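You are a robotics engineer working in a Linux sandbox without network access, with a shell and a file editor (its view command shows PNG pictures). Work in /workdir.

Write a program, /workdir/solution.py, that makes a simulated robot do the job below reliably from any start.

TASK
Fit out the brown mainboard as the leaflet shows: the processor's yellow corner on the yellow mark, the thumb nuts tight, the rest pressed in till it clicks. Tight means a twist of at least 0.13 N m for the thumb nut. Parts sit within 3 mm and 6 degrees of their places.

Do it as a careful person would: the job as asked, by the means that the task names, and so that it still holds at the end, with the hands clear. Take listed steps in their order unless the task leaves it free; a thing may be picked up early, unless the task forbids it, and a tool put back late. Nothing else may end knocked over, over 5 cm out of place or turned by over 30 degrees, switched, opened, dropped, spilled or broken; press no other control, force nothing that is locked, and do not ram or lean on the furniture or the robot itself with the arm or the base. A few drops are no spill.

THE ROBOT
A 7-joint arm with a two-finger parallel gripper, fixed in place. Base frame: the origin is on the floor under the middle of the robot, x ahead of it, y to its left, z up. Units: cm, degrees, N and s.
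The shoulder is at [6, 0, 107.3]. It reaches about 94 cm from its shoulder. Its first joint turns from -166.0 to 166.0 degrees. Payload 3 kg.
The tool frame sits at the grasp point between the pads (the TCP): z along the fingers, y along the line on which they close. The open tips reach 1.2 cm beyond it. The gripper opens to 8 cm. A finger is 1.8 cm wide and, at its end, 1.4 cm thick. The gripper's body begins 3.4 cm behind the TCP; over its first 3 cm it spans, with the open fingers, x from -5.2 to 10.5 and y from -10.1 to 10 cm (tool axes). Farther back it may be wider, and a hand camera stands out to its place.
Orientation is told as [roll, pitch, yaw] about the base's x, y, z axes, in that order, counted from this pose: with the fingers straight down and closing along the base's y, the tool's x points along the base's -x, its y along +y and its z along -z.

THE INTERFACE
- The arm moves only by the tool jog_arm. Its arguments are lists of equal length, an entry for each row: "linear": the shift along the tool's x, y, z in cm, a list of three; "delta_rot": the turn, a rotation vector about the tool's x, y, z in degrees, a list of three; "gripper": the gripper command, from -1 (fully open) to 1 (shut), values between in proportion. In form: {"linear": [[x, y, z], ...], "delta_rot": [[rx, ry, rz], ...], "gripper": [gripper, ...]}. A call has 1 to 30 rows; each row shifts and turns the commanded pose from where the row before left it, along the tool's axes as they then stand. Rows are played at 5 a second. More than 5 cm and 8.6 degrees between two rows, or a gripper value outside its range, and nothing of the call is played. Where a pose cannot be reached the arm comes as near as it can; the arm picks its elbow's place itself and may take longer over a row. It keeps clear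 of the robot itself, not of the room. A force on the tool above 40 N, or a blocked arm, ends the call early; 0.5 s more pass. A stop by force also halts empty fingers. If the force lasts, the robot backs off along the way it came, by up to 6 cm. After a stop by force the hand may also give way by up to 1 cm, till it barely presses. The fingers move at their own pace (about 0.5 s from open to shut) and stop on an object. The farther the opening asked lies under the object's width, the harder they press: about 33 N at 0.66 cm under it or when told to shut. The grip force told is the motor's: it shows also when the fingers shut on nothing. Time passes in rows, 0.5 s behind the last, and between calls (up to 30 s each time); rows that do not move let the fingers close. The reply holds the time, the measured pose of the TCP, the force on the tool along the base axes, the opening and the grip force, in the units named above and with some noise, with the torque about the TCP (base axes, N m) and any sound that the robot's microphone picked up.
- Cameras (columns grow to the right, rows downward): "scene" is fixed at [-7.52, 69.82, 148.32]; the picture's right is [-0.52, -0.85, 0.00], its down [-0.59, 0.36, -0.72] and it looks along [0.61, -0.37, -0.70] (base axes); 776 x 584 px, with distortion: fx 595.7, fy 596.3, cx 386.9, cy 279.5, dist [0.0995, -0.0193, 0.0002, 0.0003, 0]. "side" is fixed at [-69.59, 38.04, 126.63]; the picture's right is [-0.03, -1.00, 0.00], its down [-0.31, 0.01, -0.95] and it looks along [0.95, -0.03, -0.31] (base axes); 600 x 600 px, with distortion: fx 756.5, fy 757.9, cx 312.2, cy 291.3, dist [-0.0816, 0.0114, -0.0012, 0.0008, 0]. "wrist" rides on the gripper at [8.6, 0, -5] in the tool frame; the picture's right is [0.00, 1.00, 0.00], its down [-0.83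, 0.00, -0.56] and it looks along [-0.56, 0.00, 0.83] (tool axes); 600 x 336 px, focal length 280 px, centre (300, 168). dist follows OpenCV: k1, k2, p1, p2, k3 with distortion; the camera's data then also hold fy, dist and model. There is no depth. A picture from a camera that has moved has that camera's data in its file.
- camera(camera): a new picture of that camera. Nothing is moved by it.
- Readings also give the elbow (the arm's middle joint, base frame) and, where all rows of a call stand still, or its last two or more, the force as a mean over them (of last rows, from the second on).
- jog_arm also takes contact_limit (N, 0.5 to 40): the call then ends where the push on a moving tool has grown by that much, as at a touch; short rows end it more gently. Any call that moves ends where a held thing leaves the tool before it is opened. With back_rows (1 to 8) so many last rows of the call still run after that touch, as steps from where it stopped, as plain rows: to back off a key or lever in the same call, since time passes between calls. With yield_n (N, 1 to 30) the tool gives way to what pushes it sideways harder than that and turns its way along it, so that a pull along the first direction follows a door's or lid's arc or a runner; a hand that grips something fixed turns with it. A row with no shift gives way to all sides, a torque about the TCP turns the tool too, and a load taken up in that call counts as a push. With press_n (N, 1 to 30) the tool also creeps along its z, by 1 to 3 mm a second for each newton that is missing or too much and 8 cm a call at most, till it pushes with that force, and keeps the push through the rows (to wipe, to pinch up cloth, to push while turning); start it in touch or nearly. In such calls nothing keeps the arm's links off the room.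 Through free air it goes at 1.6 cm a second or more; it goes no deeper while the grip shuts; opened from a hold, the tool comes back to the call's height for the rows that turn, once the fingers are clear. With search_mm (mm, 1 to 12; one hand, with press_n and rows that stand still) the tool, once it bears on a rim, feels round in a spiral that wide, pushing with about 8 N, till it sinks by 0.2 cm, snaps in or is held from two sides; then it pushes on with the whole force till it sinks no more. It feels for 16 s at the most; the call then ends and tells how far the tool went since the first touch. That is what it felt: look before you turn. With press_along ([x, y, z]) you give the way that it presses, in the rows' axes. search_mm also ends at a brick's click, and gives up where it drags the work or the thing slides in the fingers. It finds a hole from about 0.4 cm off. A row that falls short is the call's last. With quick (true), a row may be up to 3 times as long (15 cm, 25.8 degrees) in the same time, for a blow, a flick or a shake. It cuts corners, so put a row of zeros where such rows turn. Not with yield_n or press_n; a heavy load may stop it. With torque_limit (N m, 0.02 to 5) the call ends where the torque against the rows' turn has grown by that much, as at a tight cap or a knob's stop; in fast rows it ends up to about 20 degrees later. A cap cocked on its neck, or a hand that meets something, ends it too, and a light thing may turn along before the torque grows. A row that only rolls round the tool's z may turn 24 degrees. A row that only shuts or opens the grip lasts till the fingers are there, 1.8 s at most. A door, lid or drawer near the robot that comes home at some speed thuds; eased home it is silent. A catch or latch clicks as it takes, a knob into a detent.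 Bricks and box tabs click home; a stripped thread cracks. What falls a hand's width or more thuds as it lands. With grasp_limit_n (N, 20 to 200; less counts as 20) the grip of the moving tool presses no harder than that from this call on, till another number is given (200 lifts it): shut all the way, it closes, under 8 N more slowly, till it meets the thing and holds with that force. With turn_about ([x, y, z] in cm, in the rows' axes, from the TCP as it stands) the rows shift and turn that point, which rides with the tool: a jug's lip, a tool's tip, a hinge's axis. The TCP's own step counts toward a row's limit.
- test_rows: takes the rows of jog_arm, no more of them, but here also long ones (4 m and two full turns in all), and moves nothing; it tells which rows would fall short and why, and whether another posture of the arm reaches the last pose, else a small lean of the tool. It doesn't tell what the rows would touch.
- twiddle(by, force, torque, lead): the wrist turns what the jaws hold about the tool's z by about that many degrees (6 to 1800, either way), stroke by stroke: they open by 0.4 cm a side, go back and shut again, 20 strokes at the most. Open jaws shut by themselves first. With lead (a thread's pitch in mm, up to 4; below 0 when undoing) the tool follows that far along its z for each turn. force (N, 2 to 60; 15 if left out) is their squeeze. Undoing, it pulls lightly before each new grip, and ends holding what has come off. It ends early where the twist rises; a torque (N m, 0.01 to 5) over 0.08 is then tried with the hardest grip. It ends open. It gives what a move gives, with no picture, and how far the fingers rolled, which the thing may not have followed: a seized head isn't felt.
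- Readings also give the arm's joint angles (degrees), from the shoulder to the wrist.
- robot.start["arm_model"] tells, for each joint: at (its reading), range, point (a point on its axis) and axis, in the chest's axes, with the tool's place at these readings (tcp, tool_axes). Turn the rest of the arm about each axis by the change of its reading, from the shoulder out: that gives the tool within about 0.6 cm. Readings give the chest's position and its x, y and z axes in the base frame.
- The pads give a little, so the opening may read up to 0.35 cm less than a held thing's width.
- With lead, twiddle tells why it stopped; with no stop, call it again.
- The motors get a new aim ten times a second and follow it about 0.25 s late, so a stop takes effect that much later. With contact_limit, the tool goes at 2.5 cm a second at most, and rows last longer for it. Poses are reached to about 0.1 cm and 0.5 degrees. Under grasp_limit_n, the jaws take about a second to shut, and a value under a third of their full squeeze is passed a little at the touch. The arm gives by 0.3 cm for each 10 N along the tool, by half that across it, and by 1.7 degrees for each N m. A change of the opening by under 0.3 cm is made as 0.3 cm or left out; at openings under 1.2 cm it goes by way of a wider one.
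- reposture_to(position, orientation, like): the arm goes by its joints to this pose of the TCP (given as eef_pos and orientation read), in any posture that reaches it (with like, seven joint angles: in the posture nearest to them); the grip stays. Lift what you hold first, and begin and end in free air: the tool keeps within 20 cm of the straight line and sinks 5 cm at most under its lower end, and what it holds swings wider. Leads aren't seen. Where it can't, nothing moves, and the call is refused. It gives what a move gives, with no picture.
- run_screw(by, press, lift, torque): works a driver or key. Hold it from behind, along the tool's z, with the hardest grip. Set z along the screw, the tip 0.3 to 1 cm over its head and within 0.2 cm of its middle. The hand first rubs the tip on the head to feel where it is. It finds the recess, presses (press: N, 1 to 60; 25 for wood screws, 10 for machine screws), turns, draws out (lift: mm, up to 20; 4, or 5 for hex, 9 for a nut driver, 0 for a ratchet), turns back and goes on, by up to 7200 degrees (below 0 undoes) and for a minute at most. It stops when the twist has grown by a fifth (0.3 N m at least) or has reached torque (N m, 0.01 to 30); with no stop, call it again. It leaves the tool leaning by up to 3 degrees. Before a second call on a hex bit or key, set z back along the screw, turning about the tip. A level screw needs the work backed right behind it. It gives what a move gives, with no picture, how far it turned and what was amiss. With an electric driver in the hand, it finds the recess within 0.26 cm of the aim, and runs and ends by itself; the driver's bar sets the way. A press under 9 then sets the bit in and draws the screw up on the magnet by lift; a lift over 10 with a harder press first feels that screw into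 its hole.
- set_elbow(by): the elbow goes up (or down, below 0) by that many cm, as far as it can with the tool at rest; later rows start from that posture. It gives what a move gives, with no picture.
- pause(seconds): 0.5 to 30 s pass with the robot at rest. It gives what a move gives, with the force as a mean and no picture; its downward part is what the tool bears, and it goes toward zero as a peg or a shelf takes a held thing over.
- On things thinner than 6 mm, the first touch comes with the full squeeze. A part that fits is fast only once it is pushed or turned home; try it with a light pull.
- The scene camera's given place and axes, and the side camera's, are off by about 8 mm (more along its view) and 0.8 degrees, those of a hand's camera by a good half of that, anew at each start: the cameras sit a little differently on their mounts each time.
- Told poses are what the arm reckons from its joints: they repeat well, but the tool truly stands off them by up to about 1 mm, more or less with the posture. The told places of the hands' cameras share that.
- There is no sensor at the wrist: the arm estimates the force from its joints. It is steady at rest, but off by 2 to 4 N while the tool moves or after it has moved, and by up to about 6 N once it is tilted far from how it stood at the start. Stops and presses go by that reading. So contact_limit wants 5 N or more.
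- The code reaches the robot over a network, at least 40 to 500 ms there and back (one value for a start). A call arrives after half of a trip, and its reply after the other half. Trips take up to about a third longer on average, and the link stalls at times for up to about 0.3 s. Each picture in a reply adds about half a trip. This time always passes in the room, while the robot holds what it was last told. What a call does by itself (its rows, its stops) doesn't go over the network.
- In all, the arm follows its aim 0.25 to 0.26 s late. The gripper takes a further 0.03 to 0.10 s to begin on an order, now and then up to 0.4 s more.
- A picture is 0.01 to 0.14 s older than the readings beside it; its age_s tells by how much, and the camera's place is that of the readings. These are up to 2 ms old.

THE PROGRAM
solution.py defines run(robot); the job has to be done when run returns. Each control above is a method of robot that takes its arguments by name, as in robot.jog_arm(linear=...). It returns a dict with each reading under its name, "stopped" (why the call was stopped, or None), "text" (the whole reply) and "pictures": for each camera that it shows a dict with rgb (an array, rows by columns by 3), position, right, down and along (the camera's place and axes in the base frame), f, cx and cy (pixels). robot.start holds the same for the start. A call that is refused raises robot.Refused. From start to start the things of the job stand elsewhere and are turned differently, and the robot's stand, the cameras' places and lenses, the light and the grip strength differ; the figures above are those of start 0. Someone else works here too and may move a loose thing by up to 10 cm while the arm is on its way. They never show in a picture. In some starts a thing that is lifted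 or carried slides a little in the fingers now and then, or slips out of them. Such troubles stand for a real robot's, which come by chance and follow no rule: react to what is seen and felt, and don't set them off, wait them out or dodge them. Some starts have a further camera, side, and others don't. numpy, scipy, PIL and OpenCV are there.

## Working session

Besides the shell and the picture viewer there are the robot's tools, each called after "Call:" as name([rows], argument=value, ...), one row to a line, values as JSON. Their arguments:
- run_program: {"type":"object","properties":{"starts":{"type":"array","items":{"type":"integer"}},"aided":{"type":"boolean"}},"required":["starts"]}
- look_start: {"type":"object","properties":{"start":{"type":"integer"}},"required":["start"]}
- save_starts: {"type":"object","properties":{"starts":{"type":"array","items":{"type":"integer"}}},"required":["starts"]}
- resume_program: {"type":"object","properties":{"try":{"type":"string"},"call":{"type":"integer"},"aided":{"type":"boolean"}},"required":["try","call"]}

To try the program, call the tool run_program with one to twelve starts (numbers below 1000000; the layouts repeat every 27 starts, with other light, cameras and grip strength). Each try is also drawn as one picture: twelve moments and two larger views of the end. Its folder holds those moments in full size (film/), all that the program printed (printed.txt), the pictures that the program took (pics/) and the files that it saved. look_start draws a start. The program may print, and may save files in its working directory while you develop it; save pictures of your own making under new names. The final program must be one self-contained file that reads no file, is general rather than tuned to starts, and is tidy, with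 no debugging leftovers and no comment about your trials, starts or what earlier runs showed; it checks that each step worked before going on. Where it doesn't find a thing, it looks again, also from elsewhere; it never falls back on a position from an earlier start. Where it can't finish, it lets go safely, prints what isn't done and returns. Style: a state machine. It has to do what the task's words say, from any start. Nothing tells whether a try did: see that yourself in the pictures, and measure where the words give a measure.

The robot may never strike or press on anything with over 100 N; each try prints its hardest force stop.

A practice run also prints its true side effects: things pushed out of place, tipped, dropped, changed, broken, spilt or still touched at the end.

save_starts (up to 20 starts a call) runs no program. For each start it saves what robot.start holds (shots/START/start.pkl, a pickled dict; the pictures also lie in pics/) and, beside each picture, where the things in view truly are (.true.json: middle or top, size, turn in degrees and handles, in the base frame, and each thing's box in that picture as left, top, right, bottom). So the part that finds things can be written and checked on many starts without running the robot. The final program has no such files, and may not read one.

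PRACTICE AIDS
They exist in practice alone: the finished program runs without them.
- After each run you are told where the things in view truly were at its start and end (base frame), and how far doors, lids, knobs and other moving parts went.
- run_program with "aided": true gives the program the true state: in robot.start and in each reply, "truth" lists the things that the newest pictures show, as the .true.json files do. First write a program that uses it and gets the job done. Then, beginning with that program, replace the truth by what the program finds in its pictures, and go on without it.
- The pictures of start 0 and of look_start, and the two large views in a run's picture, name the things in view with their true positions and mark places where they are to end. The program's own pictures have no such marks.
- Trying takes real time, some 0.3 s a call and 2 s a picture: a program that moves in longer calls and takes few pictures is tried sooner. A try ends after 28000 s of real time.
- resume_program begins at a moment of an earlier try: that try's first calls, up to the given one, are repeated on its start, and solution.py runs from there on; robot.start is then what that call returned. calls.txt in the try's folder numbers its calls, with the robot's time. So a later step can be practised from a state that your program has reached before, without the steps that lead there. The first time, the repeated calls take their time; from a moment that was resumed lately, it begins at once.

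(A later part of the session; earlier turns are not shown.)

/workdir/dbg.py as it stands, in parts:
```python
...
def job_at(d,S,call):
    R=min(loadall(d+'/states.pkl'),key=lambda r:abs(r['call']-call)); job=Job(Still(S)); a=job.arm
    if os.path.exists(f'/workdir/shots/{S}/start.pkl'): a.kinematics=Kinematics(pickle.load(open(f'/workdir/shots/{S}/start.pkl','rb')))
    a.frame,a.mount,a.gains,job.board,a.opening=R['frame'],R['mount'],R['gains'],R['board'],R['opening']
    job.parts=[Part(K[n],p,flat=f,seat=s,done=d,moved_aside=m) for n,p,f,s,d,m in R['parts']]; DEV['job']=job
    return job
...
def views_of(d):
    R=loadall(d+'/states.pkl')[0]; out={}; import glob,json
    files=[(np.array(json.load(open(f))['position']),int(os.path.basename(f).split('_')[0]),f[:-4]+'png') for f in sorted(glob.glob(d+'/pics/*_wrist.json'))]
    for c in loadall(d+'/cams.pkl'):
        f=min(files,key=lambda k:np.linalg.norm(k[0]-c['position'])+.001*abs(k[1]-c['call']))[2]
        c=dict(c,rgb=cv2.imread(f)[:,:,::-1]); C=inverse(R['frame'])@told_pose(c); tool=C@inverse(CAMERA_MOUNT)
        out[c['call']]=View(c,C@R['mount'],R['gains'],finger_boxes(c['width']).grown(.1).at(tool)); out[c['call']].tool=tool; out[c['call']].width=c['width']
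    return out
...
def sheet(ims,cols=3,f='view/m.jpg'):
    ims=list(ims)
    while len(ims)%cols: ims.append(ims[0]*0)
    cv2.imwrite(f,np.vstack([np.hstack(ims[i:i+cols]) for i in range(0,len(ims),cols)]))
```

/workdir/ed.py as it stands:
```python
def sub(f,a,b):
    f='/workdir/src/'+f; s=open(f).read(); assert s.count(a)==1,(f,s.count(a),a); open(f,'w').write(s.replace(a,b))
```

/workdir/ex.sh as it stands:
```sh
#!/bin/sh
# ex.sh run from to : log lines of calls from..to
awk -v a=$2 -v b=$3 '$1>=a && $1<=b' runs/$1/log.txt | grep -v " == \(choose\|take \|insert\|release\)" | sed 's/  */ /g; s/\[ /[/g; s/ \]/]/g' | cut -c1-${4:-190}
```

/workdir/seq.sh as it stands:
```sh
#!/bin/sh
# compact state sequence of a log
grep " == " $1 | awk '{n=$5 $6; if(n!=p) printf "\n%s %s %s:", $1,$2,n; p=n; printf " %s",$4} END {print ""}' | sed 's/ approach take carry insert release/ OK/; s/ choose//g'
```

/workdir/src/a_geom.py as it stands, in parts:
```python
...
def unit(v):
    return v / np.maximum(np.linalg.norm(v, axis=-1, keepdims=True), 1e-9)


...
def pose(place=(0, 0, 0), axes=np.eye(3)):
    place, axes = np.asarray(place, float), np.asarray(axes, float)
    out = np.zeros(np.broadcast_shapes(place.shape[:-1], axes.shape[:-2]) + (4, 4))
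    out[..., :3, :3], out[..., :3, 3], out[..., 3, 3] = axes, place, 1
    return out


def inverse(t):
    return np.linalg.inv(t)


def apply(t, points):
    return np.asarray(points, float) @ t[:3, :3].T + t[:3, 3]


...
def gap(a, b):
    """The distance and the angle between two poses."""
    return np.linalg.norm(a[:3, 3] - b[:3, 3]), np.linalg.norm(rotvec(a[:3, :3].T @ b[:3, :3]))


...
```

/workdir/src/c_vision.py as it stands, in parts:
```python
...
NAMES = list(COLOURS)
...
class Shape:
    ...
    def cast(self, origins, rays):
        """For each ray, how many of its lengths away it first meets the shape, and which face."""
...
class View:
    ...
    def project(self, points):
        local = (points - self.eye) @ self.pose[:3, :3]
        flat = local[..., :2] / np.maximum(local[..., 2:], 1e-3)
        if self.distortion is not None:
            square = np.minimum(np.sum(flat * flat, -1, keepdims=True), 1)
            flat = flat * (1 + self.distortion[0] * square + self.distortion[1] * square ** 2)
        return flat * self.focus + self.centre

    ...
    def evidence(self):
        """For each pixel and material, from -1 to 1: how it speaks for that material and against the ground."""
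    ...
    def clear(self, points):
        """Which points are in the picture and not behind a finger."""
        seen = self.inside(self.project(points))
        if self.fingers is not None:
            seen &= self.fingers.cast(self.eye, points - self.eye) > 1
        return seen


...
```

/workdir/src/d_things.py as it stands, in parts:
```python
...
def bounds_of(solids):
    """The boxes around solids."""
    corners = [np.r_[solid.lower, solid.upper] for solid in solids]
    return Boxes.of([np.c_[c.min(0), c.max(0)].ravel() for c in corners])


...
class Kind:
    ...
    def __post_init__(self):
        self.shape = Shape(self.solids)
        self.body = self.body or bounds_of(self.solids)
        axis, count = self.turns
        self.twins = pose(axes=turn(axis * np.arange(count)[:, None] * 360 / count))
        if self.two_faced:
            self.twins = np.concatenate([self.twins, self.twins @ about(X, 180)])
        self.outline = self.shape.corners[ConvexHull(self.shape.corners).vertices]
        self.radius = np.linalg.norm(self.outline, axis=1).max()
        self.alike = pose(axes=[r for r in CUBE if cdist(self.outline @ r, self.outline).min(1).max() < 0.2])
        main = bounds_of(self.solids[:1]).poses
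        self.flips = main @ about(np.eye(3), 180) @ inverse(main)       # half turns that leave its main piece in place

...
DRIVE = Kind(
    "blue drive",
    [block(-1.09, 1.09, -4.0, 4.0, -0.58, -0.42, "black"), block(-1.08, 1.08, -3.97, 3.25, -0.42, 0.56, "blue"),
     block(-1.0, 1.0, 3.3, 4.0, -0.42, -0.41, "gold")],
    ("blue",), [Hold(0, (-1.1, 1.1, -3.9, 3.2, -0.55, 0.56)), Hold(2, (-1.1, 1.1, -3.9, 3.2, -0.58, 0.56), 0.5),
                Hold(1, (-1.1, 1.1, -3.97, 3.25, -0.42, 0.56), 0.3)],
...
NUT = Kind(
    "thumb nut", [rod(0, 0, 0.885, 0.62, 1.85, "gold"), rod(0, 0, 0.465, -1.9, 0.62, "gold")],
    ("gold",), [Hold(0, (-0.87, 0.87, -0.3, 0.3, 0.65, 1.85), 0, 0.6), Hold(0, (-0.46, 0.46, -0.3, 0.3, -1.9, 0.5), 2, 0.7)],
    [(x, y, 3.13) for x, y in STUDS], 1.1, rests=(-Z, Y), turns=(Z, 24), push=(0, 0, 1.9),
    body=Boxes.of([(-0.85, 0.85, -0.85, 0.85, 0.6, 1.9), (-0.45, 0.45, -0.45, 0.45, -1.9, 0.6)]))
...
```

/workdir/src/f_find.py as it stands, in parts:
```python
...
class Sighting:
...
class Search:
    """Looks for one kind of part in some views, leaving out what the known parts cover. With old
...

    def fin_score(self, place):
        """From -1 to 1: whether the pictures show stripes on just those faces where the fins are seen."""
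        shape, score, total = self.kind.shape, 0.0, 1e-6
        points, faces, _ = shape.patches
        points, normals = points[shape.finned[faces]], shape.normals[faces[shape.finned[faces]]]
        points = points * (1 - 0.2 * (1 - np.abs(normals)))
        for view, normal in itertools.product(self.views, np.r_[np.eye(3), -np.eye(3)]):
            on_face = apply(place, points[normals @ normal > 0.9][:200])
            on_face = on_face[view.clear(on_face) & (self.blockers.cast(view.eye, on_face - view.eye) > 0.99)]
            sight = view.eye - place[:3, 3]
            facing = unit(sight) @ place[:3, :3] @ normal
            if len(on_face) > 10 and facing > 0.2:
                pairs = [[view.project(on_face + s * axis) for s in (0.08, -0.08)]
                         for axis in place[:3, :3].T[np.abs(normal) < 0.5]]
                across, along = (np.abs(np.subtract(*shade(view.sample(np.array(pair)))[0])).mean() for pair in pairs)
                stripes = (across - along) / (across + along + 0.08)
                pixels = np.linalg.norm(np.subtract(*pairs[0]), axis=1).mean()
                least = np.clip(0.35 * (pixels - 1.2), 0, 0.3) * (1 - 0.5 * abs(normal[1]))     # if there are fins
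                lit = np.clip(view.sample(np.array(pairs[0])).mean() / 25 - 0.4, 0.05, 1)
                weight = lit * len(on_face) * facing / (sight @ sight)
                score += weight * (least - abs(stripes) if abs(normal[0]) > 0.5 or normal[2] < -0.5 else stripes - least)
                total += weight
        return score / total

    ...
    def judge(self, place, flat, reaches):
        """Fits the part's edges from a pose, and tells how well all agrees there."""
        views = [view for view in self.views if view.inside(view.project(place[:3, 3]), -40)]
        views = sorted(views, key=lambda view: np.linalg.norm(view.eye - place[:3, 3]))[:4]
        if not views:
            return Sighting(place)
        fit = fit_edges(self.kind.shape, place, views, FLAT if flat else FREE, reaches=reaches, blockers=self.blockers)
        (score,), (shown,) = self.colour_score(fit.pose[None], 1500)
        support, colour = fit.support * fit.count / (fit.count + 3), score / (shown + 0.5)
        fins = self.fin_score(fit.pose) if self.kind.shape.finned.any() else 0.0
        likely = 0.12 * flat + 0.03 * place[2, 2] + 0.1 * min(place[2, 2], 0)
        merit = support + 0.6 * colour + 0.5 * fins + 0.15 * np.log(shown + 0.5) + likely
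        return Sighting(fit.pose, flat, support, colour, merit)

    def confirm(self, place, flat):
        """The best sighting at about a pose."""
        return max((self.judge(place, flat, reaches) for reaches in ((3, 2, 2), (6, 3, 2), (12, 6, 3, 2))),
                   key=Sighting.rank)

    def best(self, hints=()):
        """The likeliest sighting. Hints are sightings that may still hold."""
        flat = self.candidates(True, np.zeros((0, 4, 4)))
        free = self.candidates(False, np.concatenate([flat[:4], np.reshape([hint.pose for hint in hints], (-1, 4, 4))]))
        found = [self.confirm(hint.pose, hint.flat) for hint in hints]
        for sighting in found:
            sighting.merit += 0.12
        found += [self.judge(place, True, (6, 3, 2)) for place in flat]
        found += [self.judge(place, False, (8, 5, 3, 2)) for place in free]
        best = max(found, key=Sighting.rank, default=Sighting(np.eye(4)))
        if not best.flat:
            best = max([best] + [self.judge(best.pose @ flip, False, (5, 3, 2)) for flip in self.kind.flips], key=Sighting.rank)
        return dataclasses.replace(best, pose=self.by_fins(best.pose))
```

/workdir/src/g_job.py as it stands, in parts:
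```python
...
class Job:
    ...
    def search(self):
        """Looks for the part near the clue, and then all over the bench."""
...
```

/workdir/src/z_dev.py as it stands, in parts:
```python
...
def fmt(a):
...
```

View /workdir/view/m.jpg

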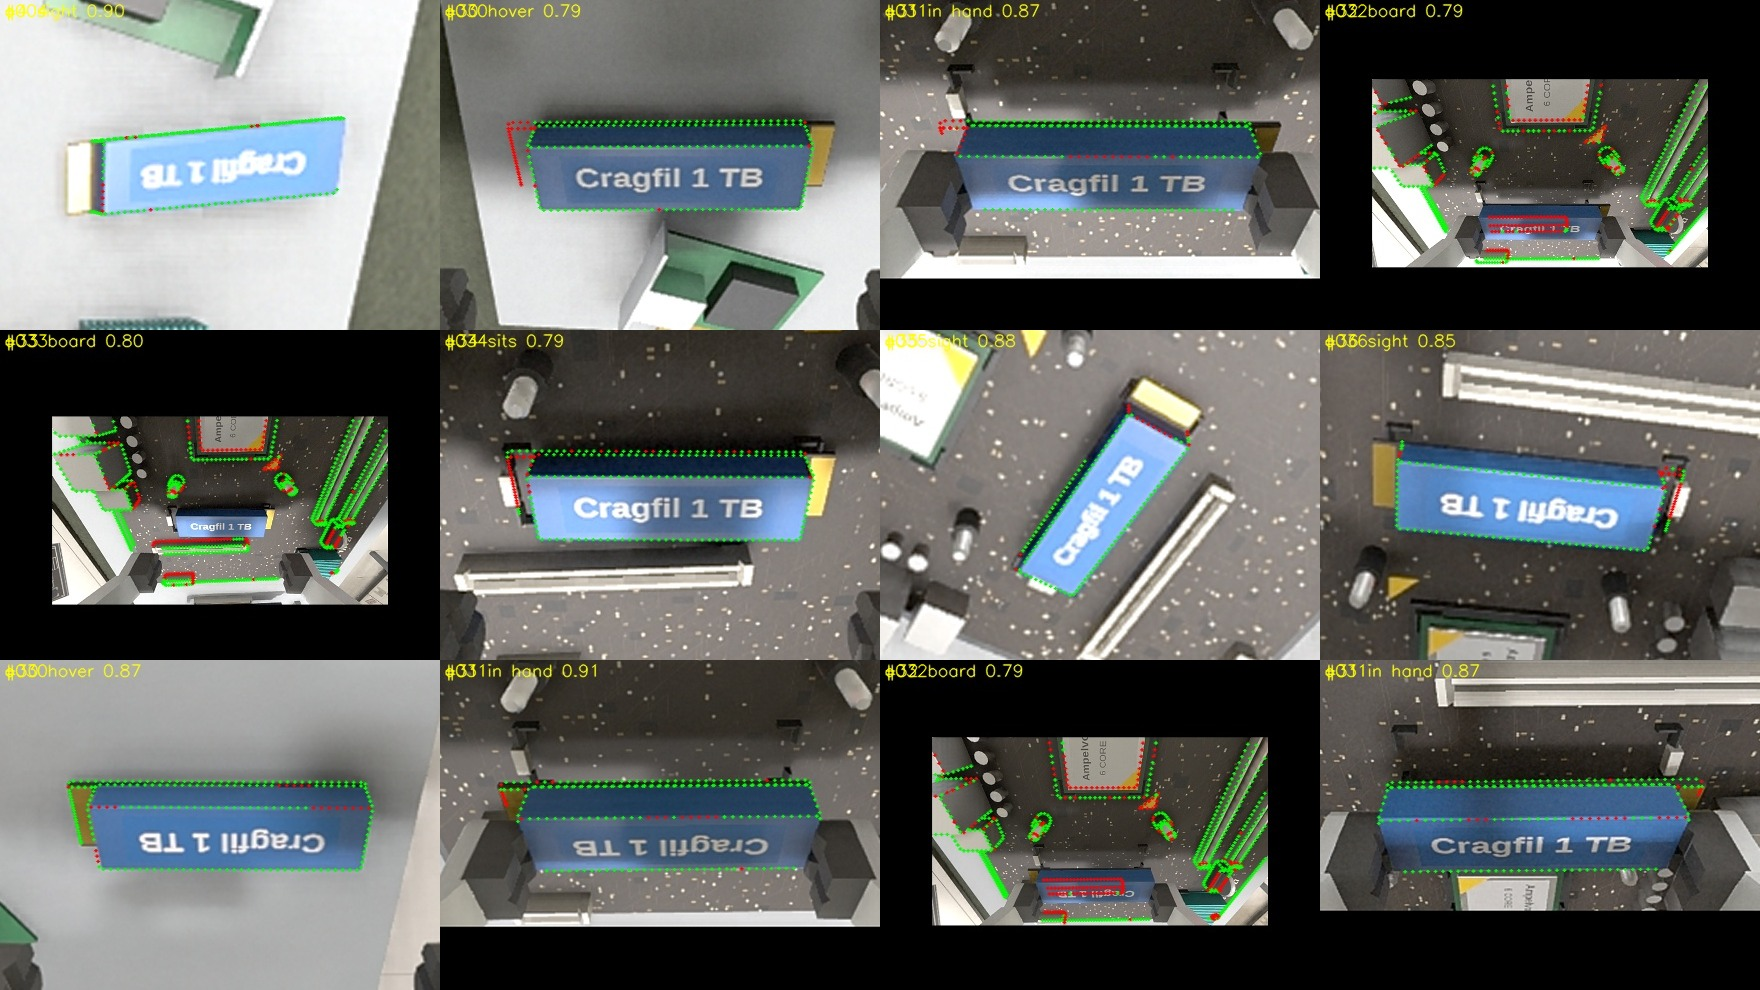

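```bash
cd /workdir && python - <<'EOF'
from ed import sub
sub('d_things.py','''        main = bounds_of(self.solids[:1]).poses
''','''        main = bounds_of([solid for solid in self.solids if solid.colour == self.keys[0]]).poses[0]
''')
sub('f_find.py','''    def fin_score(self, place):''','''    def mark_score(self, place):
        """From -1 to 1: whether the pictures show gold where the part's contacts or its mark are to be seen."""
        shape, gold, score, total = self.kind.shape, NAMES.index("gold"), 0.0, 0.3
        points, faces, area = shape.patches
        points, normals = points[shape.colours[faces] == gold], shape.normals[faces[shape.colours[faces] == gold]]
        for view in self.views if len(points) and self.kind is not NUT else ():
            eye, spots = apply(inverse(place), view.eye), apply(place, points)
            seen = (view.clear(spots) & (shape.cast(eye, points - eye)[0] > 0.998)
                    & (self.blockers.cast(view.eye, spots - view.eye) > 0.99))
            weights = (area * np.sum(unit(eye - points) * normals, 1) * 20 ** 2 / (eye @ eye))[seen]
            column, row = view.project(spots[seen]).round().astype(int).T
            score, total = score + weights @ view.evidence[row, column, gold], total + weights.sum()
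        return score / total

    def fin_score(self, place):''')
sub('f_find.py','''        fins = self.fin_score(fit.pose) if self.kind.shape.finned.any() else 0.0
''','''        details = 0.5 * self.fin_score(fit.pose) if self.kind.shape.finned.any() else 0.25 * self.mark_score(fit.pose)
''')
sub('f_find.py','0.6 * colour + 0.5 * fins +','0.6 * colour + details +')
sub('f_find.py','''        if not best.flat:
            best = max([best] + [self.judge(best.pose @ flip, False, (5, 3, 2)) for flip in self.kind.flips], key=Sighting.rank)
''','''        flipped = [self.judge(place, best.flat and place[2, :3] @ best.pose[2, :3] > 0.9, (5, 3, 2))
                   for place in best.pose @ self.kind.flips]
        best = max([best] + flipped, key=Sighting.rank)
''')
EOF
./build.sh; cat > t36.py <<'EOF'
from dbg import *
d='runs/017_start43'; V=views_of(d); job=job_at(d,43,107)
job.part=p=[p for p in job.parts if p.kind is DRIVE][0]
sv=[V[c] for c in V if 15<c<=27]
for vs in (sv,[V[109]]+sv):
    s=Search(DRIVE,vs,job.others,p.pose); h=s.confirm(p.pose,True); b=s.best([h]); print(fmt(h),s.mark_score(h.pose),fmt(b),s.mark_score(b.pose),gap(b.pose,h.pose))
EOF
python t36.py; sh seq.sh runs/017_start47/log.txt | tail -3 | cut -c1-700;  a=$(grep "plan memory" runs/017_start47/log.txt | head -1 | cut -d' ' -f1); sh ex.sh 017_start47 $a $((a+130)) 170
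```

```text
2117 solution.py
[sup 0.91 col 0.62 m 1.94 flat  at [-32.5  11.1  -1. ] up [ 0. -0.  1.]] -0.2942820484248798 [sup 0.91 col 0.62 m 2.06 flat  at [-32.5  11.1  -1. ] up [ 0. -0.  1.]] -0.3250238261304499 (np.float64(0.006181413542670498), np.float64(0.12561430852342909))
[sup 0.86 col 0.62 m 1.82 flat  at [-32.5  11.1  -1. ] up [ 0. -0.  1.]] -0.790527730537488 [sup 0.85 col 0.70 m 2.16 flat  at [-32.4  10.4  -0.9] up [-0. -0.  1.]] 0.4482019056809339 (np.float64(0.7467754852139445), np.float64(179.9087267696757))
200 t421 thumbnut: OK tighten approach take carry insert release tighten approach take carry insert release tighten approach take carry insert release tighten
345 t892 orangefan: OK
368 t933 memorystick: approach take carry insert carry insert carry insert take_back carry dropped search approach take carry dropped search make_room examine make_room make_room make_room make_room make_room make_room give_up
368 t933 plan memory stick cost 5.0 roll 0 w 0.6 at [-4.49 0. 1.61] lean 30 yaw 90 -> seat [4.2 -8.3 1.8] lean 30 yaw 90
368 t933 == approach memory stick
370 t939 #78 hover [sup 0.94 col 0.88 m 1.92 flat at [29. 9.3 0.2] up [0. -0. 1.]] d [-0.05 0.02 0.01]r[-0. 0. -0.1]
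370 t939 hover2 [sup 0.94 col 0.44 m 2.15 flat at [29. 9.3 0.2] up [0. -0. 1.]] d [-0. 0.01 -0.02]r[-0.2 -0.1 -0.1]
374 t949 shut 0.54 0.60 [0.28 -0.85 -0.4] [0.07 0. -0.03]r[-0.2 0. 0.2]
375 t951 == carry memory stick
377 t955 #79 in hand [sup 0.95 n 84 at [4.24 -8.25 4.15]] d [-0. 0.07 -0.]r[-0. 0. 0.] 0 0.95 0.47
377 t955 #80 board [sup 0.80 n 321 at [0.11 0.03 0.02]] d [0.11 0.03 0.02]r[0. -0. -0.1] 0.80 0.80
380 t960 lowered [-0.15 0.13 1.08]r[0.3 -0.2 0.1] [1.91 0.64 2.6] False
386 t968 !! stopped in row 2: the force on the tool passed its limit at 40 N (the readings are from after the stop); the commanded pose is now the measured one
393 t976 pushed [-0.17 0.25 0.94]r[0.6 -0.2 0.1] [0.85 -2.54 30.2] False
398 t983 == carry memory stick
400 t984 #81 in hand [sup 0.82 n 82 at [4.3 -8.33 4.22]] d [-0.03 -0.06 -0.06]r[0. -0. -0.2] 0 0.82 0.47
400 t984 #82 board [sup 0.78 n 367 at [0.05 0.02 0.07]] d [0.05 0.02 0.07]r[0. -0. -0.2] 0.78 0.79
403 t989 lowered [-0.19 0.06 0.96]r[-0.1 0. 0.1] [-1.56 0.85 2.6] False
407 t1005 !! stopped in row 30: it sank and bears again, or is held from two sides; the commanded pose is now the measured one
407 t1005 felt 1.0, 0.0, 0.0], [0.0, 1.0, 0.0], [0.0, 0.0, 1.0]] | stops so far: 1, the hardest at 40 N | stopped in row 30: it sank and bears again, or is held from two 
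413 t1012 pushed [-0.27 -0.12 0.89]r[1. -0.2 -0.1] [0.78 -2.61 28.6] False
417 t1018 == carry memory stick
419 t1019 #83 in hand [sup 0.66 n 84 at [4.2 -8.25 4.37]] d [0.01 0. 0.04]r[-0. -0. -0.3] 0 0.66 0.47
419 t1019 #84 board [sup 0.77 n 392 at [0.08 -0.09 -0.02]] d [0.08 -0.09 -0.02]r[-0. -0. -0.2] 0.77 0.80
422 t1024 lowered [-0.02 0.1 1.03]r[0. 0.3 0.2] [0.71 -0.71 2.4] False
423 t1025 !! stopped in row 2: the force on the tool passed its limit at 40 N (the readings are from after the stop); the commanded pose is now the measured one
425 t1044 felt went since the first touch: [0.04, 0.1, -0.01] | chest position: [-0.0, -0.01, 107.28] | chest axes: [[1.0, 0.0, 0.0001], [0.0, 1.0, 0.0001], [-0.0001, -0.
431 t1051 pushed [-0.25 0.41 0.97]r[0.6 0.2 1.6] [1.28 -2.12 29.2] False
435 t1056 == take_back memory stick
435 t1056 == carry memory stick
436 t1060 !! stopped in row 15: the held thing left the tool; the commanded pose is now the measured one
436 t1060 travel failed False stopped in row 15: the held thing left the tool; the commanded pose is now the measured one [24.53 9.29 3.38]r[173.7 0.2 46.7] [24.45 9.42 3
437 t1060 == dropped memory stick
437 t1060 == search memory stick
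444 t1079 #85 sight [sup 0.87 col 0.57 m 2.07 flat at [29.1 9.3 0.4] up [0. -0. 1.]] memory stick
448 t1090 #86 sight [sup 0.86 col 0.51 m 2.13 flat at [29.2 9.3 0.4] up [0. -0. 1.]] memory stick
448 t1090 plan memory stick cost 5.1 roll 0 w 0.6 at [-4.49 0. 1.61] lean 32 yaw 90 -> seat [4.2 -5.8 1.8] lean 30 yaw 90
448 t1090 == approach memory stick
450 t1101 #87 hover [sup 0.89 col 0.89 m 1.87 flat at [29.2 9.3 0.4] up [0. -0. 1.]] d [-0. -0.01 0.]r[0. 0. -0.2]
450 t1101 hover2 [sup 0.86 col 0.54 m 2.16 flat at [29.2 9.3 0.4] up [0. -0. 1.]] d [0.01 -0. 0.01]r[0. -0.2 -0.1]
454 t1111 shut 0.50 0.60 [-0.43 1.56 0.9] [0.02 0.05 -0.09]r[0.2 -0.3 0.2]
455 t1112 == carry memory stick
456 t1116 !! stopped in row 12: the held thing left the tool; the commanded pose is now the measured one
456 t1116 travel failed False stopped in row 12: the held thing left the tool; the commanded pose is now the measured one [-0.32 -5.8 5.94]r[-173.8 0.3 -46.1] [-0.38 -5.8
457 t1116 == dropped memory stick
457 t1116 == search memory stick
463 t1128 #88 sight [sup 0.76 col 0.74 m 1.91 FREE at [8.6 -7.2 1.] up [0. 1. -0.]] memory stick
467 t1137 #89 sight [sup 0.80 col 0.76 m 2.16 FREE at [8.7 -7.2 1.] up [0. 1. -0.]] memory stick
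467 t1137 plan memory stick NONE
467 t1137 plan memory stick NONE
467 t1137 == make_room memory stick
467 t1137 == examine memory stick
471 t1150 #90 sight [sup 0.93 col 0.41 m 2.19 flat at [29. 13.3 0.2] up [0. 0. 1.]] memory stick
471 t1150 plan memory stick NONE
471 t1150 plan memory stick NONE
471 t1150 == make_room memory stick
471 t1150 plan memory stick NONE
471 t1150 plan memory stick NONE
471 t1150 == make_room memory stick
471 t1150 plan memory stick NONE
471 t1150 plan memory stick NONE
471 t1150 == make_room memory stick
471 t1150 plan memory stick NONE
471 t1150 plan memory stick NONE
471 t1150 == make_room memory stick
471 t1150 plan memory stick NONE
471 t1150 plan memory stick NONE
471 t1150 == make_room memory stick
471 t1150 plan memory stick NONE
471 t1150 plan memory stick NONE
471 t1150 == make_room memory stick
471 t1150 plan memory stick NONE
471 t1150 plan memory stick NONE
471 t1150 == give_up memory stick
```

```bash
cd /workdir && cat > t37.py <<'EOF'
from dbg import *
d=sys.argv[1]; V=views_of('runs/'+d)
ims=[]
for c in sys.argv[2:]:
    v=V[int(c)]; im=(255*np.clip(v.image/200,0,1)**.7).astype(np.uint8)[:,:,::-1].copy(); cv2.putText(im,c,(4,16),0,.55,(0,255,255),1,cv2.LINE_AA); ims.append(im)
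sheet(ims,3)
EOF
python t37.py 017_start47 370 377 400 419 437 450 457 463 467;  sh seq.sh runs/017_start52/log.txt | tail -2 | cut -c1-400;  a=$(grep "plan memory" runs/017_start52/log.txt | head -1 | cut -d' ' -f1); sh ex.sh 017_start52 $a $((a+48)) 170 | grep -v "NONE\|make_room"
```

```text
291 t806 orangefan: OK
314 t847 memorystick: OK approach take carry take_back carry carry take_back carry take_back carry take_back carry take_back carry take_back carry give_up
314 t847 plan memory stick cost 2.7 roll 0 w 0.6 at [-2.87 0. 1.43] lean 23 yaw 90 -> seat [4.2 -8.3 1.8] lean 23 yaw 90
314 t847 == approach memory stick
316 t852 #70 hover [sup 0.88 col 0.68 m 1.77 flat at [29. 9.4 0.2] up [0. -0. 1.]] d [-0.06 0.06 0.]r[0. -0. -0.2]
316 t852 hover2 [sup 0.91 col 0.52 m 2.15 flat at [29. 9.4 0.1] up [0. -0. 1.]] d [-0. 0.04 -0.08]r[-0.1 -0.2 -0.2]
320 t863 shut 0.55 0.60 [0.64 -0.78 -0.3] [0.05 -0.01 0.07]r[-0.3 0. -0.]
321 t865 == carry memory stick
323 t869 #71 in hand [sup 0.93 n 178 at [4.23 -8.44 4.28]] d [0.03 -0.02 0.13]r[-0.6 -0. -0.1] 0 0.93 0.55
323 t869 #72 board [sup 0.78 n 321 at [0.05 0.04 -0.]] d [0.05 0.04 -0.]r[0. 0. -0.1] 0.78 0.79
326 t875 lowered [0.02 0.01 0.64]r[-0.3 -0.6 -0.3] [0.78 0.36 0.1] False
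335 t886 pushed [-0.01 -0.03 -0.13]r[0.4 0.2 -0.1] [1.71 -2.52 25.7] True
340 t894 plan memory stick cost 8.6 roll 7 w 0.6 at [-4.61 0. 1.82] lean 31 yaw 92 -> seat [4.2 -5.8 1.8] lean 30 yaw 90
340 t894 == approach memory stick
342 t903 #73 hover [sup 0.95 col 0.59 m 1.83 flat at [28.9 13.4 0.2] up [-0. -0. 1.]] d [-0.11 0.05 0.01]r[-0.1 0. -0.1]
342 t903 hover2 [sup 0.95 col 0.49 m 2.19 flat at [29. 13.4 0.1] up [0. -0. 1.]] d [-0.01 0.05 -0.08]r[-0.3 -0. -0.1]
347 t916 shut 0.58 0.60 [1.2 2.62 -0.6] [0.06 0.1 -0.05]r[-0.7 0.1 0.7]
348 t918 == carry memory stick
350 t922 #74 in hand [sup 0.95 n 195 at [4.28 -5.97 3.65]] d [-0.19 -0.12 -0.67]r[-1.6 9.3 -0.9] 1 0.48 0.53
350 t922 == take_back memory stick
350 t922 == carry memory stick
350 t922 travel failed True out of reach [24.21 13.36 3.51]r[-168.5 0.4 -60.1] [-0.09 -5.93 6.21]r[-173.8 0.1 -46.2] [28.0, 32.4, 14.0, 115.7, -57.0, 46.0, -49.3]
352 t928 travel failed True out of reach [24.21 13.36 3.51]r[-168.5 0.4 -60.1] [-9.11 -5.93 27.98]r[166.3 -68.7 -0.] [44.7, 7.5, 0.1, 115.3, 0.0, 57.3, -45.2]
353 t928 #75 in hand [sup 0.94 n 194 at [-7.37 -7.71 23.52]] d [-0.02 0.06 -0.06]r[0.1 -0.1 -0.1] 0 0.94 0.53
354 t931 == carry memory stick
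354 t931 travel failed True out of reach [24.21 13.34 3.59]r[-168.7 0.3 -60.1] [-9.11 -6.01 30.]r[166.3 -68.8 -0.] [44.5, 6.2, 0.3, 113.8, 0.0, 60.1, -45.0]
354 t931 travel failed True out of reach [24.21 13.34 3.59]r[-168.7 0.3 -60.1] [-9.11 -6.01 30.]r[166.3 -68.8 -0.] [44.5, 6.2, 0.3, 113.8, 0.0, 60.1, -45.0]
355 t931 #76 in hand [sup 0.92 n 195 at [-7.44 -7.72 25.52]] d [-0.01 0.03 -0.05]r[0.1 -0.1 -0.] 0 0.92 0.53
356 t935 == take_back memory stick
356 t935 == carry memory stick
356 t935 travel failed True out of reach [24.2 13.33 3.65]r[-168.9 0.3 -60.1] [-9.16 -5.97 31.99]r[166.3 -68.8 -0.] [44.4, 5.2, 0.5, 112.0, -0.1, 62.8, -45.0]
357 t938 travel failed True out of reach [24.2 13.33 3.65]r[-168.9 0.3 -60.1] [-9.18 -5.95 27.99]r[166.3 -68.8 -0.] [44.2, 7.4, 0.7, 115.3, -0.1, 57.3, -44.9]
358 t938 #77 in hand [sup 0.91 n 195 at [-7.43 -7.68 23.44]] d [0. 0.01 -0.04]r[0.1 -0.1 -0.] 0 0.91 0.53
359 t941 == take_back memory stick
359 t941 == carry memory stick
359 t941 travel failed True out of reach [24.18 13.33 3.68]r[-169. 0.3 -60.1] [-9.13 -5.97 30.02]r[166.3 -68.8 -0.] [44.0, 6.2, 0.9, 113.7, -0.1, 60.1, -44.9]
359 t941 travel failed True out of reach [24.18 13.33 3.68]r[-169. 0.3 -60.1] [-9.13 -5.97 30.02]r[166.3 -68.8 -0.] [44.0, 6.2, 0.9, 113.7, -0.1, 60.1, -44.9]
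360 t941 #78 in hand [sup 0.92 n 197 at [-7.43 -7.68 25.46]] d [-0. 0.01 -0.03]r[0. -0.1 -0.] 0 0.92 0.53
361 t945 == take_back memory stick
361 t945 == carry memory stick
361 t945 travel failed True out of reach [24.17 13.33 3.72]r[-169.1 0.3 -60.1] [-9.2 -5.98 32.02]r[166.3 -68.8 -0.] [43.9, 5.2, 1.0, 112.0, -0.1, 62.8, -44.9]
362 t947 travel failed True out of reach [24.17 13.33 3.72]r[-169.1 0.3 -60.1] [-9.22 -6. 28.01]r[166.3 -68.8 -0.] [43.6, 7.4, 1.3, 115.3, -0.2, 57.3, -44.8]
```

View /workdir/view/m.jpg

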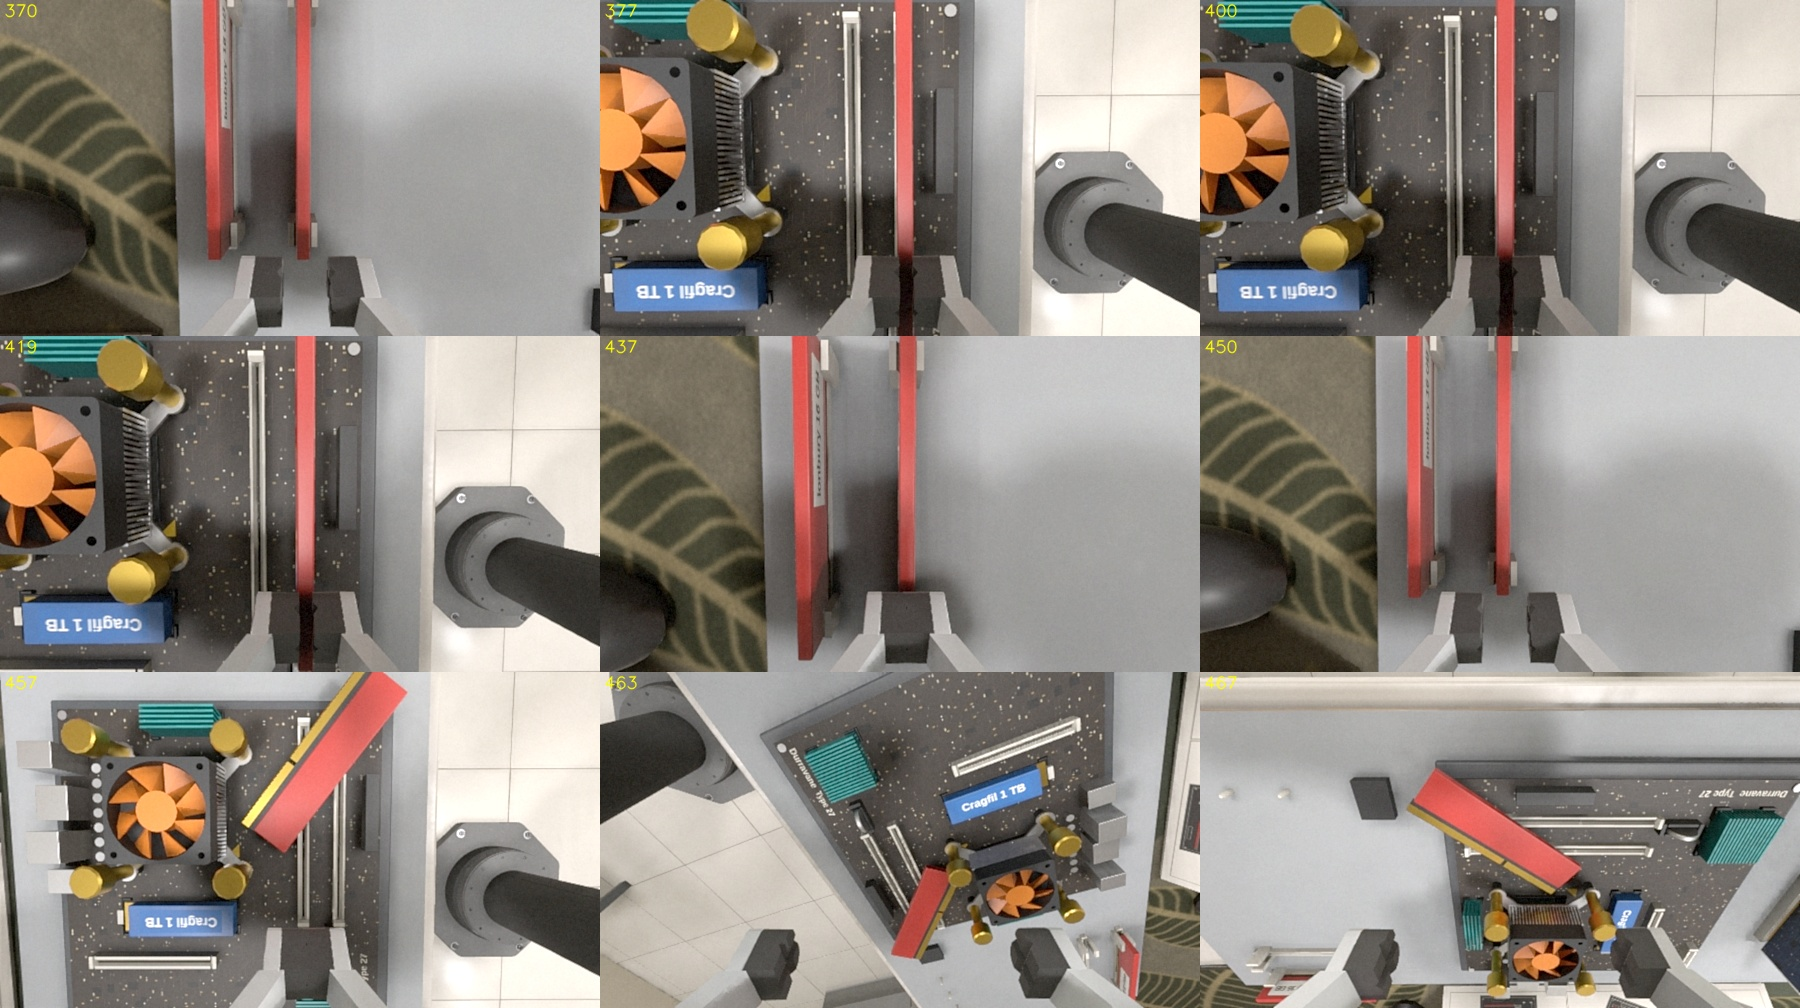

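```bash
cd /workdir && cat > rp.py <<'EOF'
import sys,re
d,a,b=sys.argv[1],int(sys.argv[2]),int(sys.argv[3])
for l in open(f'runs/{d}/replies.txt'):
    n=int(l.split()[0])
    if a<=n<=b and 'camera' not in l[:14]:
        g=lambda k:(re.search(k+r': ([^|]*)',l) or [0,''])[1].strip()
        print(n,re.search(r"\{(.*?)\}",l)[1].replace("'",'').replace('linear: ','')[:3].strip(' ,g'),g('eef_pos'),g('orientation'),'F',g('contact_force'),'T',g('wrist_torque'),'w',g('grip_width'),g('finger_force'),g('heard'),g('stopped[^:]*')[:40])
EOF
python rp.py 017_start47 373 381; python rp.py 017_start47 432 436; python rp.py 017_start47 453 456; echo; python rp.py 017_start52 346 349; echo; grep -H "left the tool" runs/01[567]*/replies.txt | sed 's/replies.txt://' | awk '{r=$0; sub(/.*stopped in row /,"",r); print $1,$4,substr(r,1,3)}'; grep -h -A1 "== dropped" runs/01[567]*/log.txt | grep dropped
```

```text
373 2 [85.1, 24.29, 76.87] [0.2, 30.1, 134.7] F [-0.3, -0.7, -0.6] T [0.18, 0.15, 0.05] w 1.58 0.1  
374 2 [85.1, 24.28, 76.88] [0.2, 30.1, 134.7] F [-0.4, -0.8, -0.4] T [0.1, 0.02, 0.04] w 0.54 41.1  
375 5 [85.02, 24.28, 79.28] [0.1, 30.1, 134.8] F [-1.5, 1.5, 0.0] T [-0.14, 0.18, 0.05] w 0.47 41.8  
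376 15 [55.1, 29.3, 80.85] [0.1, 30.1, 134.7] F [0.8, 0.4, 1.5] T [-0.02, 0.16, -0.12] w 0.47 41.4  
378 2 [55.17, 29.17, 80.31] [0.2, 30.2, 134.8] F [2.1, -1.3, 1.5] T [-0.13, 0.3, -0.1] w 0.47 40.6  
379 2 [55.15, 29.32, 79.97] [-0.3, 30.3, 134.6] F [2.2, -1.3, 6.6] T [0.03, 0.15, -0.07] w 0.47 41.5  
380 10 [55.1, 29.43, 79.64] [-0.4, 30.2, 134.5] F [1.8, -0.9, 2.6] T [-0.03, -0.01, -0.09] w 0.47 40.6  the force on the tool changed by as much
381 2 [55.09, 29.41, 79.65] [0.0, 30.1, 134.7] F [-0.9, 0.2, 8.5] T [0.08, 0.2, -0.01] w 0.47 41.2  
432 2 [55.03, 29.54, 79.57] [-0.7, 29.8, 136.2] F [1.0, -0.2, 16.1] T [-0.04, 0.26, 0.02] w 0.5 41.3  
433 2 [54.94, 29.45, 79.57] [-0.6, 29.7, 136.2] F [0.3, 0.5, 14.1] T [0.02, 0.21, -0.02] w 0.5 40.7  
434 2 [54.91, 29.42, 79.62] [-0.5, 29.6, 136.3] F [0.1, 2.1, 3.6] T [-0.14, 0.12, -0.06] w 0.47 40.8  
435 3 [54.9, 29.39, 80.88] [-0.3, 29.6, 136.4] F [1.4, -0.9, -1.1] T [0.17, 0.09, 0.03] w 0.47 40.6  
436 15 [85.09, 24.41, 78.57] [0.1, 30.3, 135.2] F [0.9, -0.1, 3.1] T [-0.06, 0.16, 0.17] w 0.0 31.1  the held thing left the tool; the comman
453 2 [85.1, 24.18, 77.05] [-0.2, 31.4, 134.7] F [0.4, 1.0, 0.6] T [-0.01, 0.16, -0.04] w 1.58 0.0  
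454 2 [85.1, 24.2, 77.04] [-0.2, 31.4, 134.7] F [0.8, 1.4, 0.9] T [0.01, 0.06, -0.1] w 0.5 40.4  
455 5 [85.13, 24.13, 79.53] [0.3, 31.2, 135.0] F [-0.1, -0.5, -1.9] T [0.07, 0.17, -0.12] w 0.5 41.0  
456 15 [56.74, 31.18, 85.96] [-0.3, 29.9, 134.7] F [0.2, -0.4, -0.4] T [0.05, -0.13, 0.12] w 0.0 31.2  the held thing left the tool; the comman

346 2 [84.33, 30.64, 77.17] [-6.9, 30.1, 135.1] F [1.0, 1.3, -1.0] T [-0.24, -0.12, -0.19] w 1.84 0.0  
347 2 [84.25, 30.56, 77.21] [-6.6, 30.0, 134.1] F [2.7, 1.0, -0.6] T [-0.46, 0.04, -0.64] w 0.58 32.3  
348 5 [84.16, 30.51, 79.45] [-6.5, 30.0, 134.3] F [-1.8, -2.8, -2.5] T [-0.32, 0.0, -0.59] w 0.58 32.0  
349 15 [53.39, 34.39, 81.29] [-0.2, 29.8, 134.7] F [-0.6, 0.2, -1.1] T [-0.1, -0.31, -0.16] w 0.53 31.6  

runs/015_start0/41 4, 2: 
runs/016_start34/51 4, 2: 
runs/016_start34/59 5, 4: 
runs/016_start34/368 5, 5: 
runs/016_start39/294 14, 8: 
runs/016_start42/43 4, 2: 
runs/016_start42/259 15, 6: 
runs/016_start51/181 5, 5: 
runs/017_start35/35 10, 3: 
runs/017_start38/200 18, 10:
runs/017_start47/64 4, 2: 
runs/017_start47/436 15, 15:
runs/017_start47/456 15, 12:
runs/017_start50/394 8, 3: 
runs/017_start72/43 4, 2: 
60 t150  == dropped square heat sink
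369 t848  == dropped memory stick
295 t763  == dropped orange fan
260 t603  == dropped thumb nut
183 t360  == dropped finned cooler
36 t100  == dropped processor
201 t412  == dropped thumb nut
36 t105  == dropped processor
437 t1060  == dropped memory stick
457 t1116  == dropped memory stick
395 t876  == dropped graphics card
```

```bash
cd /workdir; ls; wc -l src/*.py; cat build.sh; ls runs | tail -30
```

```text
__pycache__
ba.py
ba5.npy
board1.pkl
build.sh
cal.pkl
dbg.py
dev.py
e1.py
e2.py
e3.py
e4.py
ed.py
ex.sh
fake.py
found0.pkl
found1.pkl
found12.pkl
found13.pkl
found17.pkl
found18.pkl
found2.pkl
found22.pkl
found24.pkl
found26.pkl
found3.pkl
found7.pkl
frames.pkl
frames2.pkl
frames3.pkl
hand.py
meas.py
models0.py
mont.py
par.sh
pics
rp.py
runs
seq.sh
shots
sift_cal.py
solution.py
src
st.py
start0
sv.py
t1.py
t10.py
t11.py
t12.py
t13.py
t14.py
t15.py
t16.py
t17.py
t18.py
t19.py
t2.py
t20.py
t21.py
t22.py
t23.py
t24.py
t25.py
t26.py
t27.py
t28.py
t29.py
t3.py
t30.py
t31.py
t32.py
t33.py
t34.py
t35.py
t36.py
t37.py
t4.py
t5.py
t6.py
t7.py
t8.py
t9.py
tab.py
view
xlib.py
   138 src/a_geom.py
   199 src/b_arm.py
   303 src/c_vision.py
   233 src/d_things.py
   357 src/e_plan.py
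   255 src/f_find.py
   563 src/g_job.py
    69 src/z_dev.py
  2117 total
#!/bin/sh
cd /workdir; if [ "$1" = final ]; then cat src/[a-y]_*.py > solution.py; else cat src/[a-z]_*.py > solution.py; fi; python -m py_compile solution.py && wc -l solution.py
015_start0
015_start12
015_start14
015_start3
015_start5
015_start9
016_start27
016_start28
016_start29
016_start34
016_start39
016_start40
016_start42
016_start44
016_start45
016_start49
016_start51
016_start53
017_start31
017_start33
017_start35
017_start37
017_start38
017_start43
017_start46
017_start47
017_start48
017_start50
017_start52
017_start72
```

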